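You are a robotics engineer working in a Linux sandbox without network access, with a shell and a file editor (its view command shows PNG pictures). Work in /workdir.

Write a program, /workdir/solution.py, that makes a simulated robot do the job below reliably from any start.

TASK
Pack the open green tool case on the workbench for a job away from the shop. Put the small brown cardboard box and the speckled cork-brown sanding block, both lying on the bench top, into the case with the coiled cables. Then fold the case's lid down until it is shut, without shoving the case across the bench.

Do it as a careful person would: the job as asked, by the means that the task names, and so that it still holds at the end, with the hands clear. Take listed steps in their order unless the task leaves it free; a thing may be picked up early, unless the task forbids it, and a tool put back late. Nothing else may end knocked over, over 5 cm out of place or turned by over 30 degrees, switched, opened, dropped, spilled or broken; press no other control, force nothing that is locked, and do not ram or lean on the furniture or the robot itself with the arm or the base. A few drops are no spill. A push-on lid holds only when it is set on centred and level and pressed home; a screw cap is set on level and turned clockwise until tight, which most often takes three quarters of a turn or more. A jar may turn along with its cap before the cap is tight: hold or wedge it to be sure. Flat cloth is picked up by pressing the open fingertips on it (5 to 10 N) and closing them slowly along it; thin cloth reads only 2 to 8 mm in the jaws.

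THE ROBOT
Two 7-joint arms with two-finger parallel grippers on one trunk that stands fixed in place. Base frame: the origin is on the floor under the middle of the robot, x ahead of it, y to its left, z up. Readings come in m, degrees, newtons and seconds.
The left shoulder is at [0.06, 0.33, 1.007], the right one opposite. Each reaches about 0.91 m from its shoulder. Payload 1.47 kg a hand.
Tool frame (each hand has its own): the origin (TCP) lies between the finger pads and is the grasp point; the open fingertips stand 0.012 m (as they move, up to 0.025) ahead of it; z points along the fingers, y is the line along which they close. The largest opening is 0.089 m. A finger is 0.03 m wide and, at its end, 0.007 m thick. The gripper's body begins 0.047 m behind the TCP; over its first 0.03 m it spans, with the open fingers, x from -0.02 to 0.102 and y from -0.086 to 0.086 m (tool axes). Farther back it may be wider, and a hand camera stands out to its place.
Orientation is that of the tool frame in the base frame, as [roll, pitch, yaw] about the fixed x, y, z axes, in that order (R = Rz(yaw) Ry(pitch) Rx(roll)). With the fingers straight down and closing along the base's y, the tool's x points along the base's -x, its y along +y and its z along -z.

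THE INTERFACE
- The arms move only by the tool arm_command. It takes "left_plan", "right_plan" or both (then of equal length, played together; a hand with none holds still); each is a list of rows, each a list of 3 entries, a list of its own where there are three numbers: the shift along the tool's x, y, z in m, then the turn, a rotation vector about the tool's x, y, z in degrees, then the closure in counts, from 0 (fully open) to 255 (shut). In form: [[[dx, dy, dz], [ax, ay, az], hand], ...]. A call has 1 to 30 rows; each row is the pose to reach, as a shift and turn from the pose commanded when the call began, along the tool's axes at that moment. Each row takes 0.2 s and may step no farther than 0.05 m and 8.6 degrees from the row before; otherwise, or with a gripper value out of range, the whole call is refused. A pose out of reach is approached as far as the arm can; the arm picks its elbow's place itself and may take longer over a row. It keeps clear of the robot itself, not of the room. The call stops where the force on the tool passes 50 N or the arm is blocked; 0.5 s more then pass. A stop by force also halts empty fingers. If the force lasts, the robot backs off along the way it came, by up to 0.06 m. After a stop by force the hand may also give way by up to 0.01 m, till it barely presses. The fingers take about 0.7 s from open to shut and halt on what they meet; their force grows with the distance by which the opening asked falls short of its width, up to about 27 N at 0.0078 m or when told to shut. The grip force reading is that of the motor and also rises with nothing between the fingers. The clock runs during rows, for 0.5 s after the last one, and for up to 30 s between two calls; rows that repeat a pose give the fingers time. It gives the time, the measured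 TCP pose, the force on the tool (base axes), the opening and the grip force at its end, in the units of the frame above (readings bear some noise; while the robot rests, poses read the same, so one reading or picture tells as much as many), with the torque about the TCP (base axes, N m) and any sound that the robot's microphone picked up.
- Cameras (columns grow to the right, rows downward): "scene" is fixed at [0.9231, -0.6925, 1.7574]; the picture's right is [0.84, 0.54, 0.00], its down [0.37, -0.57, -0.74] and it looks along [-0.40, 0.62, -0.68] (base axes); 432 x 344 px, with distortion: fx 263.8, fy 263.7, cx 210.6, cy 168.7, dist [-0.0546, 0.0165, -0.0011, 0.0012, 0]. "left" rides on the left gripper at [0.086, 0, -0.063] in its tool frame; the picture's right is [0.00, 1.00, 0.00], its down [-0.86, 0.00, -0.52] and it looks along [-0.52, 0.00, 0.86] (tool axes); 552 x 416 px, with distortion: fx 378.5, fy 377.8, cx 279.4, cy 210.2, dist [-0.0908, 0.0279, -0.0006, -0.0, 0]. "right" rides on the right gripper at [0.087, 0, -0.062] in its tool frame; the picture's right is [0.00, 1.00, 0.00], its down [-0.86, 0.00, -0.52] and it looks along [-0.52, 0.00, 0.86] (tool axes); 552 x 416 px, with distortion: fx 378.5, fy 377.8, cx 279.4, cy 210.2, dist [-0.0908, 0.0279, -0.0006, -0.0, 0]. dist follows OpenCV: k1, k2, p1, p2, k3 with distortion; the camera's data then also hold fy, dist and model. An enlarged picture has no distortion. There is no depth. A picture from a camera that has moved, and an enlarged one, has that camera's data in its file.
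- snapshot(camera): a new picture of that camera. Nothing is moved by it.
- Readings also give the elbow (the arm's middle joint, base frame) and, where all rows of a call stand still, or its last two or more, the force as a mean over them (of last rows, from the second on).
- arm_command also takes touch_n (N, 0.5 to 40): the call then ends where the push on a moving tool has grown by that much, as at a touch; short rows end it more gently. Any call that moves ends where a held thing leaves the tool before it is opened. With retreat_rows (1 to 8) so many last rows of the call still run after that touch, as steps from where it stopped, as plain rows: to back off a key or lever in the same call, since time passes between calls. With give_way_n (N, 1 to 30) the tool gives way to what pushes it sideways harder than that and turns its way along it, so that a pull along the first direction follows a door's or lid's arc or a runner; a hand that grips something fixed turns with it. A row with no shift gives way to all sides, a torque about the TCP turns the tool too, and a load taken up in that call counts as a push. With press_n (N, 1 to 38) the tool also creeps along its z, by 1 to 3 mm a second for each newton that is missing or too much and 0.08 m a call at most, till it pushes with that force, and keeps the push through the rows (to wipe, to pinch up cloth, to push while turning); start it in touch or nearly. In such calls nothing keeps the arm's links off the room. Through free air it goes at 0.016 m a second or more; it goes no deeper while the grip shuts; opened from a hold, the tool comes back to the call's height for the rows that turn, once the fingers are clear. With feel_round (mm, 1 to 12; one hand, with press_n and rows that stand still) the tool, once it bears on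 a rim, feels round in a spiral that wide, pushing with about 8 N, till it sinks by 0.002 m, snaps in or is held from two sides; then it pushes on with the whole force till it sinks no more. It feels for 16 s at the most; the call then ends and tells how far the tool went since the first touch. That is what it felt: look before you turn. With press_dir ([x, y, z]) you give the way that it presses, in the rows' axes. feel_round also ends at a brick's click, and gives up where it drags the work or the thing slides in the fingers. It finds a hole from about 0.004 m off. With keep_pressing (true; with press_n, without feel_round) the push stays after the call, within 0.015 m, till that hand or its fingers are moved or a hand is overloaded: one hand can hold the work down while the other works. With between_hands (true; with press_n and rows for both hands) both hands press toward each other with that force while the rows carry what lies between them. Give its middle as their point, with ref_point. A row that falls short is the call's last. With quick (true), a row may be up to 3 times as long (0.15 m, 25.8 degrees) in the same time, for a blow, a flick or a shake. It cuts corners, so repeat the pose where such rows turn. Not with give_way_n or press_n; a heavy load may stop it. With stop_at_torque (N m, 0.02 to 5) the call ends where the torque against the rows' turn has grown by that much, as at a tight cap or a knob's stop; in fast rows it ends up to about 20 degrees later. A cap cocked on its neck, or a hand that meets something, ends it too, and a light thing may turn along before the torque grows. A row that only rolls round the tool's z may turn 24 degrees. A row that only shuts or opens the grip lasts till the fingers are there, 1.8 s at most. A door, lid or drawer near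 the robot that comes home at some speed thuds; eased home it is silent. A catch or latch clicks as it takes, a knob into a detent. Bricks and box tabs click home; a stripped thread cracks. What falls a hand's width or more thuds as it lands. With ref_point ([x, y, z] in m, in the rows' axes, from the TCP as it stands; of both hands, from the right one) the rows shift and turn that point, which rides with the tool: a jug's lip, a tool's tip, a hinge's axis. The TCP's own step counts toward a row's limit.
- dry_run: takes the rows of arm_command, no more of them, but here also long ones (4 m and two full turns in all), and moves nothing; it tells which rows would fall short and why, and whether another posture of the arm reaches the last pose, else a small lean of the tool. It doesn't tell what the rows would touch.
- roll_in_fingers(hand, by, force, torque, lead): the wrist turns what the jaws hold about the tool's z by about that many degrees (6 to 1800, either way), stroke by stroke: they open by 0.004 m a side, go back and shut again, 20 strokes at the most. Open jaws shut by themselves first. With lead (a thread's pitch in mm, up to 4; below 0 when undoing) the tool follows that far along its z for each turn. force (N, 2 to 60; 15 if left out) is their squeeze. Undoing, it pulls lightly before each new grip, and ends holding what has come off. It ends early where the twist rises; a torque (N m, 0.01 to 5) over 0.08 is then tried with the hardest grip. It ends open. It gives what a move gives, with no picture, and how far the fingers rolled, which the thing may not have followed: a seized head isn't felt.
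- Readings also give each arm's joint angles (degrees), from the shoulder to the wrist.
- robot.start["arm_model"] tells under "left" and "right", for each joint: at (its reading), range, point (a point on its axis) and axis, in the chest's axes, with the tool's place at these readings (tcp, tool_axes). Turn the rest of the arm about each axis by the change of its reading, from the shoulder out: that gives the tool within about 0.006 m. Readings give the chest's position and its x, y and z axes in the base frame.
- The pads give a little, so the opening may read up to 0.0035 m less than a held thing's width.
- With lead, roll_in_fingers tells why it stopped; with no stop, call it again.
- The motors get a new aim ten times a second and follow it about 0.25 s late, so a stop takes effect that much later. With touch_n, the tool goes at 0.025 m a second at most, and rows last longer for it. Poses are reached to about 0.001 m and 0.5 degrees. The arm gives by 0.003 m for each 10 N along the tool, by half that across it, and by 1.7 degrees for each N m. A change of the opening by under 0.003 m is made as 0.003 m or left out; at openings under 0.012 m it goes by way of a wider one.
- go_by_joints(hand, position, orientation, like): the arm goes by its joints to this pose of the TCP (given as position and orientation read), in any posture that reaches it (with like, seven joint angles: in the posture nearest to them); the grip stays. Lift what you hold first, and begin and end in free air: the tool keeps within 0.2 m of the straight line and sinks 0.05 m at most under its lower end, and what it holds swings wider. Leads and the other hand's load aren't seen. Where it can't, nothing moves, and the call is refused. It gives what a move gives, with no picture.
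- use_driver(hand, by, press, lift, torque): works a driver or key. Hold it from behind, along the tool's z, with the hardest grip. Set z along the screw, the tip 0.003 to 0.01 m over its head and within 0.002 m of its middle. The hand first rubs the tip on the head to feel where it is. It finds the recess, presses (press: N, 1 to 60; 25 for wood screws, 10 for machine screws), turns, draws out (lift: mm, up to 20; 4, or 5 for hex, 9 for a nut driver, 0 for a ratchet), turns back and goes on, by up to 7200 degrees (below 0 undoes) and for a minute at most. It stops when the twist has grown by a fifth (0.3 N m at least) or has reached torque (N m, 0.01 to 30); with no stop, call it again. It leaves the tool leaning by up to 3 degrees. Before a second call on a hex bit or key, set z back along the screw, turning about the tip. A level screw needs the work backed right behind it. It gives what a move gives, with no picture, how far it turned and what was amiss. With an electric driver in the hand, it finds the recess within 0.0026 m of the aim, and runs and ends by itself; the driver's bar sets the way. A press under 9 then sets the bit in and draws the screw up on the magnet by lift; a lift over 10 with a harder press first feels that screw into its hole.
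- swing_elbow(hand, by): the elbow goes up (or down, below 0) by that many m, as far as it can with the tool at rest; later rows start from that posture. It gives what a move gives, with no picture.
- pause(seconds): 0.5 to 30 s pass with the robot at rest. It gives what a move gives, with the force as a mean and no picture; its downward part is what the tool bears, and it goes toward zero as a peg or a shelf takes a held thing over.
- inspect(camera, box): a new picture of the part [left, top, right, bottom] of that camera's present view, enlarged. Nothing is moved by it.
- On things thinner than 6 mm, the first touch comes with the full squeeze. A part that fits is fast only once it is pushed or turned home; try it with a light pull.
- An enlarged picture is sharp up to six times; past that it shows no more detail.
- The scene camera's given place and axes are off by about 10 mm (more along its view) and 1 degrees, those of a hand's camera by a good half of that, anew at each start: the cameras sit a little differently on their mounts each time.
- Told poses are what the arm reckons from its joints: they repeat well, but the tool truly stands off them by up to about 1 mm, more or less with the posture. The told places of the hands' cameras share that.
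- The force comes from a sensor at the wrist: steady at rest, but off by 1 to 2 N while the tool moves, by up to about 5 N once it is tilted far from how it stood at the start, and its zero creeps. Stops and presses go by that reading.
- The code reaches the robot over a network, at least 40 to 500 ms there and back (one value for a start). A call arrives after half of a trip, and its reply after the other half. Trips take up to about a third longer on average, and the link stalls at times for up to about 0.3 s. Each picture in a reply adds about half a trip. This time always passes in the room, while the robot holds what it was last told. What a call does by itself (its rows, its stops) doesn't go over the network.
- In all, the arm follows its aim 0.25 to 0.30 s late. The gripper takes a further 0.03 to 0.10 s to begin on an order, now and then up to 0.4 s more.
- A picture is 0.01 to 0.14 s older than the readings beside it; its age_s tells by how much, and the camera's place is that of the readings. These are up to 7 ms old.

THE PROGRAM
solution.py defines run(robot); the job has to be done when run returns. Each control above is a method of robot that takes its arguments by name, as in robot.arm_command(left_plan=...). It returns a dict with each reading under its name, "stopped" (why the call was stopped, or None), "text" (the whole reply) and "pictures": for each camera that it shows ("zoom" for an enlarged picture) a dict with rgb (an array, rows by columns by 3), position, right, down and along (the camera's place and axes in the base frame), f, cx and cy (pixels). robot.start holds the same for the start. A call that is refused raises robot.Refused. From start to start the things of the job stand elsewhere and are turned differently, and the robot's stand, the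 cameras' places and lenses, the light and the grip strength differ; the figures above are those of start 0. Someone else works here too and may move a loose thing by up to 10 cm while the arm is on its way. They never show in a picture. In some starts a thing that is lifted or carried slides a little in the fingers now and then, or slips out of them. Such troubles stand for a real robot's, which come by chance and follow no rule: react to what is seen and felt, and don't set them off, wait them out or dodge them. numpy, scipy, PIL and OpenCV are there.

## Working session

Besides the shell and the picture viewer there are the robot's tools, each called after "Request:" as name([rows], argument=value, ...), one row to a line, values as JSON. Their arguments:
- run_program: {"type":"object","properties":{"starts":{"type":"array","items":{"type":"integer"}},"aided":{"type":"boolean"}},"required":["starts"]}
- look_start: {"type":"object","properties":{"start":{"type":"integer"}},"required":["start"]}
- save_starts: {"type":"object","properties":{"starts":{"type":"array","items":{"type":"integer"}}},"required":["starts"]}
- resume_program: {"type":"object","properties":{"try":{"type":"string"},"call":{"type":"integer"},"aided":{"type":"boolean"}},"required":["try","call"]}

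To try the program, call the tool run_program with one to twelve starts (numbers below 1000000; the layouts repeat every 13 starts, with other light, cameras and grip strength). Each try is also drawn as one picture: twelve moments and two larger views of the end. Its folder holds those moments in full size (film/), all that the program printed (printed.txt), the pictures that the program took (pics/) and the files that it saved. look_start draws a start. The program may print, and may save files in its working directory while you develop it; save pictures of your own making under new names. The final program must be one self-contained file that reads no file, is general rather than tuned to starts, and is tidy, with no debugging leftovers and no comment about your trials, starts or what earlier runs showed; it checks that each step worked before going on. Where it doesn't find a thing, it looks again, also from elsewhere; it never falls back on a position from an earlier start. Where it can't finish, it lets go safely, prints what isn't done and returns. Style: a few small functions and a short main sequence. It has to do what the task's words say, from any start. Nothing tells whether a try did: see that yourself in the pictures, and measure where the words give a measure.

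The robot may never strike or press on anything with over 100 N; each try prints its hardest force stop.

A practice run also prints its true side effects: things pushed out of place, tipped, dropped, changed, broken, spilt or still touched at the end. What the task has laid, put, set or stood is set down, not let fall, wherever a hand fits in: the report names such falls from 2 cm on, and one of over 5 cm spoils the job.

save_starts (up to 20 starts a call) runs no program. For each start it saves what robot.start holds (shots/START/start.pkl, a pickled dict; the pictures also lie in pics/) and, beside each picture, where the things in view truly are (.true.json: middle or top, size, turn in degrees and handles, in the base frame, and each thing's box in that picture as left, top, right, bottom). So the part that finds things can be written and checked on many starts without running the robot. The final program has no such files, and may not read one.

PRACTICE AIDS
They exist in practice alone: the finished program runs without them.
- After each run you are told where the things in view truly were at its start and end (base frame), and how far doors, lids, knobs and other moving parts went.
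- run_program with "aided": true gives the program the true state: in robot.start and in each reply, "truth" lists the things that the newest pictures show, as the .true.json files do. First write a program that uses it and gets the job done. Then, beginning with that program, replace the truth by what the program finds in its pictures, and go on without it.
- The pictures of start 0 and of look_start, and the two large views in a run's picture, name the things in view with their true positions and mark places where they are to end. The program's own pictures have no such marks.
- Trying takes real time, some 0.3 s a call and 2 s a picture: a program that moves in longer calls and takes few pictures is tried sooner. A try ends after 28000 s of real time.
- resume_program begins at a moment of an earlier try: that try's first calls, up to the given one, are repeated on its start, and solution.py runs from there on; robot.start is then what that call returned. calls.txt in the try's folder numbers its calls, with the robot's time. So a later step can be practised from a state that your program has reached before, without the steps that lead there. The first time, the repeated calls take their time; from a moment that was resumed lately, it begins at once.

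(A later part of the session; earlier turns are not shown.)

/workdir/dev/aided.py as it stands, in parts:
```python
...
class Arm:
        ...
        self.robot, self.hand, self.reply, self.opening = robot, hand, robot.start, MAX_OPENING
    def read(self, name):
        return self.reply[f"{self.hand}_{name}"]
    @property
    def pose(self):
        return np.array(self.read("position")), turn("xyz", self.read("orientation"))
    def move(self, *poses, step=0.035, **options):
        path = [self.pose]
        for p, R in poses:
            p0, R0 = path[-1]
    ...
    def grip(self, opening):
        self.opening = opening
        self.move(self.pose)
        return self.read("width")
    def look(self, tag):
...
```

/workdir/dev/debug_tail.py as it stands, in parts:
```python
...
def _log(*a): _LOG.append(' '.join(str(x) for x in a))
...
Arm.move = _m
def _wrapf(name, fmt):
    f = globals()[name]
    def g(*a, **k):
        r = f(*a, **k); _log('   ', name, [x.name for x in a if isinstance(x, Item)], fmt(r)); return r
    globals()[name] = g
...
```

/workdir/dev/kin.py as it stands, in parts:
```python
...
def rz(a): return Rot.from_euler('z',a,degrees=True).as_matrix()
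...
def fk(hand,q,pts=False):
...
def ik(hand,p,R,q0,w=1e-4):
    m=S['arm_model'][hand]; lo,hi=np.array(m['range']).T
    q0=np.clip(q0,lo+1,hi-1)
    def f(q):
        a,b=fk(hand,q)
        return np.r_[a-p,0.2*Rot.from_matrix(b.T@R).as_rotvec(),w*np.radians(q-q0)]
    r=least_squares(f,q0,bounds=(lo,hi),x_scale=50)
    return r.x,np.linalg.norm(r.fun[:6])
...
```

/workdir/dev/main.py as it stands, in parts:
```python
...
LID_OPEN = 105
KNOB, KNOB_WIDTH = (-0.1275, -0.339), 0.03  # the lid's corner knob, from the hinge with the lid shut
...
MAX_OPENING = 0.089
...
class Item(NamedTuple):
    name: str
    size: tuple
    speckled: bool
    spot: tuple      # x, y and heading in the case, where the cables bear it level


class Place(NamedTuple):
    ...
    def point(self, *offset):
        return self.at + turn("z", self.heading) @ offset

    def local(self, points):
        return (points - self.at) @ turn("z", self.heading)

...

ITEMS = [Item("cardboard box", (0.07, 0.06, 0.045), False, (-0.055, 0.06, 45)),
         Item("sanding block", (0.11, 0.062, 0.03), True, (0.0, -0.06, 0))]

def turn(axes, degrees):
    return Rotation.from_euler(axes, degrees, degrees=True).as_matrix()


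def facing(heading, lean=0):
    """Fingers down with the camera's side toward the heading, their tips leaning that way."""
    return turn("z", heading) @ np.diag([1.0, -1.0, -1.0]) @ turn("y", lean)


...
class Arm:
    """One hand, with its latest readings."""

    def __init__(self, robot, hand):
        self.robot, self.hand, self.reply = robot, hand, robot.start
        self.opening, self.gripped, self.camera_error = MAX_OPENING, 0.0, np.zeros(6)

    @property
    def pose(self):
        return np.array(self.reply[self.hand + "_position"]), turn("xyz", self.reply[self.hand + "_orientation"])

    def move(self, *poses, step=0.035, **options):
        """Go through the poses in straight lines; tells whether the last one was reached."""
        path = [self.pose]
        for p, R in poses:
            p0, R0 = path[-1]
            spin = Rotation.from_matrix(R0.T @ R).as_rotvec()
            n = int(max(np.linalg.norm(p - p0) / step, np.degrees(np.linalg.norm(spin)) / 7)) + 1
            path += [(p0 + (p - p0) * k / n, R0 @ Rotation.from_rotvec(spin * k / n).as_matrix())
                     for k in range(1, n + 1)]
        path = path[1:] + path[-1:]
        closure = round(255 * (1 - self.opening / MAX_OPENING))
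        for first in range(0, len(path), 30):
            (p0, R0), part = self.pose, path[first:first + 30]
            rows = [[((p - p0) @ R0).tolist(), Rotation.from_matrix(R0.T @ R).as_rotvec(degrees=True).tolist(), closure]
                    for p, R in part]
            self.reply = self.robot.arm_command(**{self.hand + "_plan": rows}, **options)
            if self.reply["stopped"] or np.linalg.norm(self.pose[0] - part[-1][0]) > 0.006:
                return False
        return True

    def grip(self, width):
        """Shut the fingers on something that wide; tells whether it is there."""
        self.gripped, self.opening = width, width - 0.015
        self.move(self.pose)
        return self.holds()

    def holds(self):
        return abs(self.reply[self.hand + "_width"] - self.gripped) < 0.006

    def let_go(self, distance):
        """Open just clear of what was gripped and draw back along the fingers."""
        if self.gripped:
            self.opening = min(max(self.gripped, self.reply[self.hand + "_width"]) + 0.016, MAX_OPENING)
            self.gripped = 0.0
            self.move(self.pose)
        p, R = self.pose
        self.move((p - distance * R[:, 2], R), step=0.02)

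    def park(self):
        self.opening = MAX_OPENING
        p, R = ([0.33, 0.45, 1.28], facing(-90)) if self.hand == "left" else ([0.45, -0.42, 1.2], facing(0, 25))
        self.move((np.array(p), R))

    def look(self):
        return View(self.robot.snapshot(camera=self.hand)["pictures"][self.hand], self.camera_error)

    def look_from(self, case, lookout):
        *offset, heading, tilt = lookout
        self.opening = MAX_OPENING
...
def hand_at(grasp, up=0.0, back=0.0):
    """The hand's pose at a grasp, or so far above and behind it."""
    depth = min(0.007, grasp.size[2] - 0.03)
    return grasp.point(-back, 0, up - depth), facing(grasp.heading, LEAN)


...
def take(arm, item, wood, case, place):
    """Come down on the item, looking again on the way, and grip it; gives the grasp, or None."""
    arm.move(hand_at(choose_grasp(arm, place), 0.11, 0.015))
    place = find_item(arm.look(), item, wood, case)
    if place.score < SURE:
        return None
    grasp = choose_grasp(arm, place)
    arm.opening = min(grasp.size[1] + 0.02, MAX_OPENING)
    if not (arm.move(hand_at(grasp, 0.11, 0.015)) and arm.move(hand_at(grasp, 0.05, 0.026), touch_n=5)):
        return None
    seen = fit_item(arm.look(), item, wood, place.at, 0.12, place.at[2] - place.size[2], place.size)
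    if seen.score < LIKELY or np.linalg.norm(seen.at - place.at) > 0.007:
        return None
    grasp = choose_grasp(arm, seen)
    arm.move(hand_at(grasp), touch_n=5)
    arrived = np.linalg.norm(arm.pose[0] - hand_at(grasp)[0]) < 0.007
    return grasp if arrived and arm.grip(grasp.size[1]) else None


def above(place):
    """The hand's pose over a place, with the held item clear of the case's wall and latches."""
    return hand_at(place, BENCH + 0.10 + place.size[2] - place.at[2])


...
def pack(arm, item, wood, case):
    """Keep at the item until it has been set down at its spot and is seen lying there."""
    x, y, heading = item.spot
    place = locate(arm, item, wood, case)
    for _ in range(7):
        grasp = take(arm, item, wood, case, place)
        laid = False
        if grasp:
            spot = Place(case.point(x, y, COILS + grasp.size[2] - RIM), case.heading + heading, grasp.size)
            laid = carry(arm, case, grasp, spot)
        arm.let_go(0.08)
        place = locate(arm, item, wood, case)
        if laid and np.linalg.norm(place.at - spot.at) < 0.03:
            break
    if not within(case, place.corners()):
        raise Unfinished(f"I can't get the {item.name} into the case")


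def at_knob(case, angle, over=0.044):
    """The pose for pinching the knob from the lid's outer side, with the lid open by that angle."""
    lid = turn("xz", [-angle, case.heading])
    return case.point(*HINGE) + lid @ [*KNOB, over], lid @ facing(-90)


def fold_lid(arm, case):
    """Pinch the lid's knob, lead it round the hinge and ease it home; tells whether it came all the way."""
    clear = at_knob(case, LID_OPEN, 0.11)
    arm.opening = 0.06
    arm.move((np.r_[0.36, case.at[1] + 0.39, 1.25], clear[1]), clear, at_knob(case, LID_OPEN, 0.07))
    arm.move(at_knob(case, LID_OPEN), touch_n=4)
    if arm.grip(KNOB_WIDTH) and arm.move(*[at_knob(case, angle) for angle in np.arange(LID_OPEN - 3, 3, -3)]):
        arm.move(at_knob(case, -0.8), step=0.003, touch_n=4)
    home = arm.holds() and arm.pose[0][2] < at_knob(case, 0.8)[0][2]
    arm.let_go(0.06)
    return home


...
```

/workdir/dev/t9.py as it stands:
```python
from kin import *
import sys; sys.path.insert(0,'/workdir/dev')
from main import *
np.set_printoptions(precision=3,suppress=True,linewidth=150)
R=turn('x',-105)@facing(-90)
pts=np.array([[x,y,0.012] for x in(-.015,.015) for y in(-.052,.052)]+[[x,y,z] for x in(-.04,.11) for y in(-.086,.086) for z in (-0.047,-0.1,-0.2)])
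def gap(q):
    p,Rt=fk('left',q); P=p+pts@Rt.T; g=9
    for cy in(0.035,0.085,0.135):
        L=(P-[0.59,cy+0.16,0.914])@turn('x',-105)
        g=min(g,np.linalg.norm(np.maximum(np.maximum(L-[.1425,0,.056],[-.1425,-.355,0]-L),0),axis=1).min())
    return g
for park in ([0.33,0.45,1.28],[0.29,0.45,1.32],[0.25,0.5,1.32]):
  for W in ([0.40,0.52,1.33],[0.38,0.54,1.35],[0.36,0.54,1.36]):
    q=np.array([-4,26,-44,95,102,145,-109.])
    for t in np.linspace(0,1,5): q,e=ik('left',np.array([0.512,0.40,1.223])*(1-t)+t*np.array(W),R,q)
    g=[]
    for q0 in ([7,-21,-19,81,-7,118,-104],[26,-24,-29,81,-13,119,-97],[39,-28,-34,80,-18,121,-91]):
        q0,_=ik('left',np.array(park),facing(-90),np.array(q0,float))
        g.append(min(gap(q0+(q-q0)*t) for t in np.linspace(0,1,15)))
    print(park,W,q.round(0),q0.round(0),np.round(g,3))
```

```bash
cd /workdir/dev && sed -i '/^for park in/,$d' t9.py && cat >> t9.py <<'E'
for park in ([0.25,0.5,1.32],[0.2,0.56,1.30],[0.17,0.6,1.30]):
  for W,yaw in (([0.30,0.54,1.36],0),([0.32,0.56,1.33],15),([0.28,0.60,1.33],25),([0.24,0.62,1.33],35)):
    q=np.array([-4,26,-44,95,102,145,-109.])
    for t in np.linspace(0,1,9): q,e=ik('left',np.array([0.512,0.40,1.223])*(1-t)+t*np.array(W),rz(yaw*t)@R,q)
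    g=[]
    for q0 in ([7,-21,-19,81,-7,118,-104],[26,-24,-29,81,-13,119,-97],[39,-28,-34,80,-18,121,-91]):
        q0,_=ik('left',np.array(park),facing(-90),np.array(q0,float))
        g.append(min(gap(q0+(q-q0)*t) for t in np.linspace(0,1,15)))
    P=np.array([fk('left',q0+(q-q0)*t)[0] for t in np.linspace(0,1,15)])
    print(park,W,yaw,q.round(0),'%.4f'%e,q0.round(0),np.round(g,3),P.min(0),P.max(0))
E
python t9.py
```

```text
[0.25, 0.5, 1.32] [0.3, 0.54, 1.36] 0 [-35.  18. -43.  89. 120. 169. -75.] 0.0000 [  37.  -32.  -34.   71.  -24.  134. -100.] [0.056 0.059 0.064] [0.248 0.355 1.293] [0.323 0.54  1.362]
[0.25, 0.5, 1.32] [0.32, 0.56, 1.33] 15 [-29.  17. -54.  95. 109. 161. -90.] 0.0000 [  37.  -32.  -34.   71.  -24.  134. -100.] [0.065 0.054 0.053] [0.25  0.382 1.278] [0.337 0.56  1.33 ]
[0.25, 0.5, 1.32] [0.28, 0.6, 1.33] 25 [-36.  17. -57.  95. 110. 162. -90.] 0.0000 [  37.  -32.  -34.   71.  -24.  134. -100.] [0.088 0.083 0.079] [0.249 0.399 1.278] [0.319 0.6   1.33 ]
[0.25, 0.5, 1.32] [0.24, 0.62, 1.33] 35 [-39.  15. -62.  98. 107. 160. -92.] 0.0000 [  37.  -32.  -34.   71.  -24.  134. -100.] [0.103 0.106 0.106] [0.24  0.417 1.273] [0.297 0.62  1.33 ]
[0.2, 0.56, 1.3] [0.3, 0.54, 1.36] 0 [-35.  18. -43.  89. 120. 169. -75.] 0.0000 [  34.  -40.  -35.   75.  -31.  134. -107.] [0.074 0.075 0.079] [0.2   0.37  1.286] [0.315 0.56  1.363]
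[0.2, 0.56, 1.3] [0.32, 0.56, 1.33] 15 [-29.  17. -54.  95. 109. 161. -90.] 0.0000 [  34.  -40.  -35.   75.  -31.  134. -107.] [0.084 0.075 0.07 ] [0.2   0.398 1.273] [0.329 0.56  1.33 ]
[0.2, 0.56, 1.3] [0.28, 0.6, 1.33] 25 [-36.  17. -57.  95. 110. 162. -90.] 0.0000 [  34.  -40.  -35.   75.  -31.  134. -107.] [0.106 0.107 0.101] [0.2   0.416 1.272] [0.306 0.6   1.33 ]
[0.2, 0.56, 1.3] [0.24, 0.62, 1.33] 35 [-39.  15. -62.  98. 107. 160. -92.] 0.0000 [  34.  -40.  -35.   75.  -31.  134. -107.] [0.126 0.127 0.131] [0.2   0.434 1.267] [0.281 0.62  1.33 ]
[0.17, 0.6, 1.3] [0.3, 0.54, 1.36] 0 [-35.  18. -43.  89. 120. 169. -75.] 0.0000 [  33.  -40.  -39.   72.  -35.  136. -115.] [0.084 0.082 0.085] [0.17  0.382 1.291] [0.312 0.6   1.363]
[0.17, 0.6, 1.3] [0.32, 0.56, 1.33] 15 [-29.  17. -54.  95. 109. 161. -90.] 0.0000 [  33.  -40.  -39.   72.  -35.  136. -115.] [0.089 0.087 0.079] [0.17  0.41  1.278] [0.326 0.6   1.33 ]
[0.17, 0.6, 1.3] [0.28, 0.6, 1.33] 25 [-36.  17. -57.  95. 110. 162. -90.] 0.0000 [  33.  -40.  -39.   72.  -35.  136. -115.] [0.115 0.114 0.112] [0.17  0.429 1.276] [0.302 0.6   1.33 ]
[0.17, 0.6, 1.3] [0.24, 0.62, 1.33] 35 [-39.  15. -62.  98. 107. 160. -92.] 0.0000 [  33.  -40.  -39.   72.  -35.  136. -115.] [0.139 0.138 0.14 ] [0.17  0.447 1.271] [0.276 0.62  1.33 ]
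```

```bash
cd /workdir && python - <<'E'
s=open('dev/main.py').read()
def sub(a,b,new):
    global s
    i=s.index(a); j=s.index(b,i); s=s[:i]+new+s[j:]
def rep(a,b):
    global s
    assert a in s, a
    s=s.replace(a,b)
rep("    speckled: bool\n","    speckled: bool\n    squeeze: float   # how far under its width the fingers are told to shut: about 2.5 N a millimetre\n")
rep("False, (-0.055","False, 0.0045, (-0.055"); rep("True, (0.0, -0.06","True, 0.008, (0.0, -0.06")
sub("    def grip(self","    def let_go(",'''    def move_by_joints(self, pose, like):
        """Go to a pose in free air in a posture that is far from the joints' limits."""
        orientation = Rotation.from_matrix(pose[1]).as_euler("xyz", degrees=True)
        try:
            self.reply = self.robot.go_by_joints(hand=self.hand, position=pose[0].tolist(),
                                                 orientation=orientation.tolist(), like=like)
        except self.robot.Refused:
            self.move(pose)

    def grip(self, width, squeeze):
        """Shut the fingers on something that wide; tells whether it is there."""
        self.gripped, self.opening = width, width - squeeze
        self.move(self.pose)
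        return self.holds()

    def holds(self):
        return abs(self.read("width") - self.gripped) < 0.006 and self.read("grip_force") > 3

''')
sub("    @property\n    def pose","    def move(",'''    def read(self, name):
        return self.reply[f"{self.hand}_{name}"]

    @property
    def pose(self):
        return np.array(self.read("position")), turn("xyz", self.read("orientation"))

''')
rep('self.reply[self.hand + "_width"]','self.read("width")')
sub("    def park(","    def look(",'''    def park(self):
        self.opening = MAX_OPENING
        if self.hand == "left":
            self.move((np.array([0.22, 0.53, 1.31]), facing(-90)))
        else:
            self.move((np.array([0.48, -0.42, 1.22]), facing(0, 25)))
            if abs(self.read("joint angles")[2]) > 40:
                self.move_by_joints(self.pose, like=[-5, -25, -5, 108, -3, 66, -8])

''')
rep("arm.grip(grasp.size[1]) else","arm.grip(grasp.size[1], item.squeeze) else")
rep("arm.grip(KNOB_WIDTH)","arm.grip(KNOB_WIDTH, 0.01)")
rep('''    clear = at_knob(case, LID_OPEN, 0.11)
    arm.opening = 0.06
    arm.move((np.r_[0.36, case.at[1] + 0.39, 1.25], clear[1]), clear, at_knob(case, LID_OPEN, 0.07))
''','''    behind_lid = np.array([0.30, 0.58, 1.33]), turn("xz", [-LID_OPEN, 20]) @ facing(-90)
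    arm.move_by_joints(behind_lid, like=[-32, 17, -55, 95, 110, 161, -90])
    arm.opening = 2 * KNOB_WIDTH
    arm.move(at_knob(case, LID_OPEN, 0.11), at_knob(case, LID_OPEN, 0.07))
''')
rep('''        arm.let_go(0.08)
''','''        arm.let_go(0.08)
        if not laid:
            arm.park()
''')
open('dev/main.py','w').write(s)
t=open('dev/debug_tail.py').read()
t=t.replace("def _wrapf","""_mbj = Arm.move_by_joints
def _j(self, pose, like):
    _mbj(self, pose, like); _log('%.1f' % self.reply['t'], 'JOINTS', self.hand, self.read('joint angles'), self.read('position'), self.reply['stopped'])
Arm.move_by_joints = _j
def _wrapf""",1)
open('dev/debug_tail.py','w').write(t)
E
cat > dev/drop_tail.py <<'E'

# ---- test harness: let the first carry of each item fall at a random point of its way
_carry = carry
_dropped = set()
def carry(arm, case, grasp, target):
    key = grasp.size[2] < 0.04
    if key in _dropped or len(_dropped) == 2:
        return _carry(arm, case, grasp, target)
    _dropped.add(key)
    rng = np.random.default_rng(int(abs(arm.camera_error[0]) * 1e9) + key)
    _, y, z = case.local(grasp.at)
    a, b = above(grasp._replace(at=case.point(0, y, z))), above(target)
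    want = rng.uniform(-0.27, -0.05)
    f = float(np.clip((want - y) / (case.local(target.at)[1] - y), 0, 1))
    R = a[1] @ Rotation.from_rotvec(Rotation.from_matrix(a[1].T @ b[1]).as_rotvec() * f).as_matrix()
    arm.move(hand_at(grasp, 0.04), a, (a[0] + f * (b[0] - a[0]), R), step=0.025)
    _log('DROP at', case.local(arm.pose[0]).round(3))
    return False
E
cat dev/main.py dev/debug_tail.py dev/drop_tail.py > solution.py && python -c "import solution"
cat > dev/sumlog.py <<'E'
import sys,re
for d in sys.argv[1:]:
    print('==',d)
    for l in open(d+'/log.txt'):
        l=l.rstrip()
        if re.search(r'DROP|JOINTS right|locate|take|fold_lid|lid_covers|crack',l) or (' False ' in l and 'changed by as' not in l): print('  ',re.sub(r'\[-?\d+(, -?\d+){6}\] elb \[.*?\]','',l.strip())[:170])
E
```

```text
(no output)
```

Request:
run_program(starts=[17,25,20,22,14,15])

```text
start 17: the program ran to its end; ended at 303 s after 147 calls; force stops 0; side effects: carton tipped; picture: runs/012_start17/film.png
truly, at the start (base frame, m): cardboard box middle [0.574, -0.186, 0.882], turned 29.0 degrees; small tool case top [0.64, 0.085, 0.868], turned 0.0 degrees; sanding block middle [0.63, -0.474, 0.875], turned 33.0 degrees; small tool case lid middle [0.64, 0.316, 1.071], turned to 105.0 degrees (shut 0.0, open 105.0)
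truly, at the end (base frame, m): cardboard box middle [0.586, -0.04, 0.905], turned 0.0 degrees; small tool case top [0.64, 0.084, 0.868], turned 0.0 degrees; sanding block middle [0.637, 0.024, 0.898], turned -1.0 degrees; small tool case lid middle [0.64, 0.315, 1.071], turned to 105.0 degrees (shut 0.0, open 105.0)
truly, parts that move: small tool case lid turns from 0 (shut) to 105 (open) degrees: 105 at the start, 105 to 105 on the way, 105 at the end; small tool case left latch slides from 0 (shut) to 23 (open) mm: 23 at the start, 23 to 23 on the way, 23 at the end; small tool case right latch slides from 0 (shut) to 23 (open) mm: 23 at the start, 23 to 23 on the way, 23 at the end; battery tester test key slides from 0 (shut) to 3 (open) mm: -0 at the start, -0 to -0 on the way, -0 at the end; battery charger drain key slides from 0 (shut) to 3 (open) mm: -0 at the start, -0 to -0 on the way, -0 at the end; bench drawer marked drivers slides from 0 (shut) to 464 (open) mm: 0 at the start, 0 to 0 on the way, 0 at the end; cordless driver trigger slides from 0 (shut) to 8 (open) mm: -0 at the start, -0 to -0 on the way, -0 at the end; wood screw slides from 0 (shut) to 15 (open) mm: 0 at the start, 0 to 0 on the way, 0 at the end
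I can't find the cardboard box. Not done: shut the lid.

start 25: the program ran to its end; ended at 94 s after 51 calls; force stops 0; side effects: carton tipped; carton was dropped, not set down; cardboard box was let fall 9 cm into its place; picture: runs/012_start25/film.png
truly, at the start (base frame, m): cardboard box middle [0.681, -0.231, 0.882], turned -173.0 degrees; small tool case top [0.64, 0.085, 0.868], turned 0.0 degrees; sanding block middle [0.577, -0.388, 0.875], turned -59.0 degrees; small tool case lid middle [0.64, 0.316, 1.071], turned to 105.0 degrees (shut 0.0, open 105.0)
truly, at the end (base frame, m): cardboard box middle [0.65, -0.169, 0.89], turned -164.0 degrees; small tool case top [0.64, 0.085, 0.868], turned 0.0 degrees; sanding block middle [0.577, -0.388, 0.875], turned -59.0 degrees; small tool case lid middle [0.64, 0.316, 1.071], turned to 105.0 degrees (shut 0.0, open 105.0)
truly, parts that move: small tool case lid turns from 0 (shut) to 105 (open) degrees: 105 at the start, 105 to 105 on the way, 105 at the end; small tool case left latch slides from 0 (shut) to 23 (open) mm: 23 at the start, 23 to 23 on the way, 23 at the end; small tool case right latch slides from 0 (shut) to 23 (open) mm: 23 at the start, 23 to 23 on the way, 23 at the end; battery tester test key slides from 0 (shut) to 3 (open) mm: -0 at the start, -0 to -0 on the way, -0 at the end; battery charger drain key slides from 0 (shut) to 3 (open) mm: -0 at the start, -0 to -0 on the way, -0 at the end; cordless driver trigger slides from 0 (shut) to 8 (open) mm: -0 at the start, -0 to -0 on the way, -0 at the end; wood screw slides from 0 (shut) to 15 (open) mm: 0 at the start, 0 to 0 on the way, 0 at the end; cordless driver chuck turns from 0 (shut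) to 360 (open) degrees: 0 at the start, 0 to 0 on the way, 0 at the end
I can't find the cardboard box. Not done: pack the cardboard box, pack the sanding block, shut the lid.

start 20: the program ran to its end; ended at 277 s after 134 calls; force stops 0; side effects: sanding block was dropped, not set down; sanding block was let fall 10 cm into its place; picture: runs/012_start20/film.png
truly, at the start (base frame, m): cardboard box middle [0.685, -0.436, 0.882], turned -29.0 degrees; small tool case top [0.64, 0.035, 0.868], turned 0.0 degrees; sanding block middle [0.533, -0.43, 0.875], turned 103.0 degrees; small tool case lid middle [0.64, 0.266, 1.071], turned to 105.0 degrees (shut 0.0, open 105.0)
truly, at the end (base frame, m): cardboard box middle [0.584, 0.095, 0.905], turned 45.0 degrees; small tool case top [0.64, 0.035, 0.868], turned 0.0 degrees; sanding block middle [0.636, -0.204, 0.875], turned -174.0 degrees; small tool case lid middle [0.64, 0.266, 1.071], turned to 105.0 degrees (shut 0.0, open 105.0); small tool case left latch middle [0.549, -0.145, 0.905], slid to 0.023 (shut 0.0, open 0.023)
truly, parts that move: small tool case lid turns from 0 (shut) to 105 (open) degrees: 105 at the start, 105 to 105 on the way, 105 at the end; small tool case left latch slides from 0 (shut) to 23 (open) mm: 23 at the start, 23 to 23 on the way, 23 at the end; small tool case right latch slides from 0 (shut) to 23 (open) mm: 23 at the start, 23 to 23 on the way, 23 at the end; battery tester test key slides from 0 (shut) to 3 (open) mm: -0 at the start, -0 to -0 on the way, -0 at the end; battery charger drain key slides from 0 (shut) to 3 (open) mm: -0 at the start, -0 to -0 on the way, -0 at the end; bench drawer marked drivers slides from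 0 (shut) to 464 (open) mm: 0 at the start, 0 to 0 on the way, 0 at the end; cordless driver trigger slides from 0 (shut) to 8 (open) mm: -0 at the start, -0 to -0 on the way, -0 at the end; hot air gun trigger slides from 0 (shut) to 9 (open) mm: -0 at the start, -0 to -0 on the way, -0 at the end
I can't get the sanding block into the case. Not done: pack the sanding block, shut the lid.

start 22: the program ran to its end; ended at 104 s after 57 calls; force stops 0; side effects: carton tipped; carton was dropped, not set down; cardboard box was let fall 9 cm into its place; picture: runs/012_start22/film.png
truly, at the start (base frame, m): cardboard box middle [0.672, -0.335, 0.882], turned 137.0 degrees; small tool case top [0.59, 0.135, 0.868], turned 0.0 degrees; sanding block middle [0.487, -0.169, 0.875], turned -89.0 degrees; small tool case lid middle [0.59, 0.366, 1.071], turned to 105.0 degrees (shut 0.0, open 105.0)
truly, at the end (base frame, m): cardboard box middle [0.56, -0.124, 0.89], turned -149.0 degrees; small tool case top [0.59, 0.135, 0.868], turned 0.0 degrees; sanding block middle [0.487, -0.169, 0.875], turned -89.0 degrees; small tool case lid middle [0.59, 0.366, 1.071], turned to 105.0 degrees (shut 0.0, open 105.0); orange-banded battery pack middle [0.732, -0.55, 0.885], turned -90.0 degrees
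truly, parts that move: small tool case lid turns from 0 (shut) to 105 (open) degrees: 105 at the start, 105 to 105 on the way, 105 at the end; small tool case left latch slides from 0 (shut) to 23 (open) mm: 23 at the start, 23 to 23 on the way, 23 at the end; small tool case right latch slides from 0 (shut) to 23 (open) mm: 23 at the start, 23 to 23 on the way, 23 at the end; battery tester test key slides from 0 (shut) to 3 (open) mm: -0 at the start, -0 to -0 on the way, -0 at the end; battery charger drain key slides from 0 (shut) to 3 (open) mm: -0 at the start, -0 to -0 on the way, -0 at the end; bench drawer marked drivers slides from 0 (shut) to 464 (open) mm: 0 at the start, 0 to 0 on the way, 0 at the end; cordless driver trigger slides from 0 (shut) to 8 (open) mm: -0 at the start, -0 to -0 on the way, -0 at the end
I can't find the cardboard box. Not done: pack the cardboard box, pack the sanding block, shut the lid.

start 14: the program ran to its end; ended at 237 s after 117 calls; force stops 0; side effects: sanding block was let fall 3 cm into its place; picture: runs/012_start14/film.png
truly, at the start (base frame, m): cardboard box middle [0.509, -0.327, 0.882], turned 97.0 degrees; small tool case top [0.59, 0.035, 0.868], turned 0.0 degrees; sanding block middle [0.622, -0.442, 0.875], turned -121.0 degrees; small tool case lid middle [0.59, 0.266, 1.071], turned to 105.0 degrees (shut 0.0, open 105.0)
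truly, at the end (base frame, m): cardboard box middle [0.535, 0.094, 0.905], turned 135.0 degrees; small tool case top [0.59, 0.035, 0.868], turned 0.0 degrees; sanding block middle [0.591, -0.14, 0.928], turned -164.0 degrees; small tool case lid middle [0.59, 0.266, 1.071], turned to 105.0 degrees (shut 0.0, open 105.0); small tool case left latch middle [0.498, -0.145, 0.905], slid to 0.023 (shut 0.0, open 0.023); rechargeable battery middle [0.739, -0.313, 0.884], turned -90.0 degrees; rechargeable battery middle [0.738, -0.283, 0.884], turned -90.0 degrees
truly, parts that move: small tool case lid turns from 0 (shut) to 105 (open) degrees: 105 at the start, 105 to 105 on the way, 105 at the end; small tool case left latch slides from 0 (shut) to 23 (open) mm: 23 at the start, 23 to 23 on the way, 23 at the end; small tool case right latch slides from 0 (shut) to 23 (open) mm: 23 at the start, 23 to 23 on the way, 23 at the end; battery tester test key slides from 0 (shut) to 3 (open) mm: -0 at the start, -0 to -0 on the way, -0 at the end; battery charger drain key slides from 0 (shut) to 3 (open) mm: -0 at the start, -0 to -0 on the way, -0 at the end; hot air gun trigger slides from 0 (shut) to 9 (open) mm: -0 at the start, -0 to -0 on the way, -0 at the end; cordless driver trigger slides from 0 (shut) to 8 (open) mm: -0 at the start, -0 to -0 on the way, -0 at the end; bench drawer marked drivers slides from 0 (shut) to 464 (open) mm: 0 at the start, 0 to 0 on the way, 0 at the end
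I can't get the sanding block into the case. Not done: pack the sanding block, shut the lid.

start 15: the program ran to its end; ended at 201 s after 87 calls; force stops 0; side effects: sanding block tipped; carton tipped; sanding block was dropped, not set down; sanding block was let fall 9 cm into its place; picture: runs/012_start15/film.png
truly, at the start (base frame, m): cardboard box middle [0.592, -0.301, 0.882], turned 80.0 degrees; small tool case top [0.69, 0.085, 0.868], turned 0.0 degrees; sanding block middle [0.721, -0.21, 0.875], turned 27.0 degrees; small tool case lid middle [0.69, 0.316, 1.071], turned to 105.0 degrees (shut 0.0, open 105.0)
truly, at the end (base frame, m): cardboard box middle [0.633, 0.143, 0.918], turned -9.0 degrees; small tool case top [0.678, 0.094, 0.868], turned 4.0 degrees; sanding block middle [0.697, -0.204, 0.875], turned 17.0 degrees; small tool case lid middle [0.661, 0.324, 1.071], turned to 105.0 degrees (shut 0.0, open 105.0)
truly, parts that move: small tool case lid turns from 0 (shut) to 105 (open) degrees: 105 at the start, 105 to 105 on the way, 105 at the end; small tool case left latch slides from 0 (shut) to 23 (open) mm: 23 at the start, 23 to 23 on the way, 23 at the end; small tool case right latch slides from 0 (shut) to 23 (open) mm: 23 at the start, 23 to 23 on the way, 23 at the end; battery tester test key slides from 0 (shut) to 3 (open) mm: -0 at the start, -0 to -0 on the way, -0 at the end; battery charger drain key slides from 0 (shut) to 3 (open) mm: -0 at the start, -0 to -0 on the way, -0 at the end; bench drawer marked drivers slides from 0 (shut) to 464 (open) mm: 0 at the start, 0 to 0 on the way, 0 at the end; hot air gun trigger slides from 0 (shut) to 9 (open) mm: -0 at the start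, -0 to -0 on the way, -0 at the end; cordless driver trigger slides from 0 (shut) to 8 (open) mm: -0 at the start, -0 to -0 on the way, -0 at the end
I can't find the sanding block. Not done: pack the sanding block, shut the lid.
```

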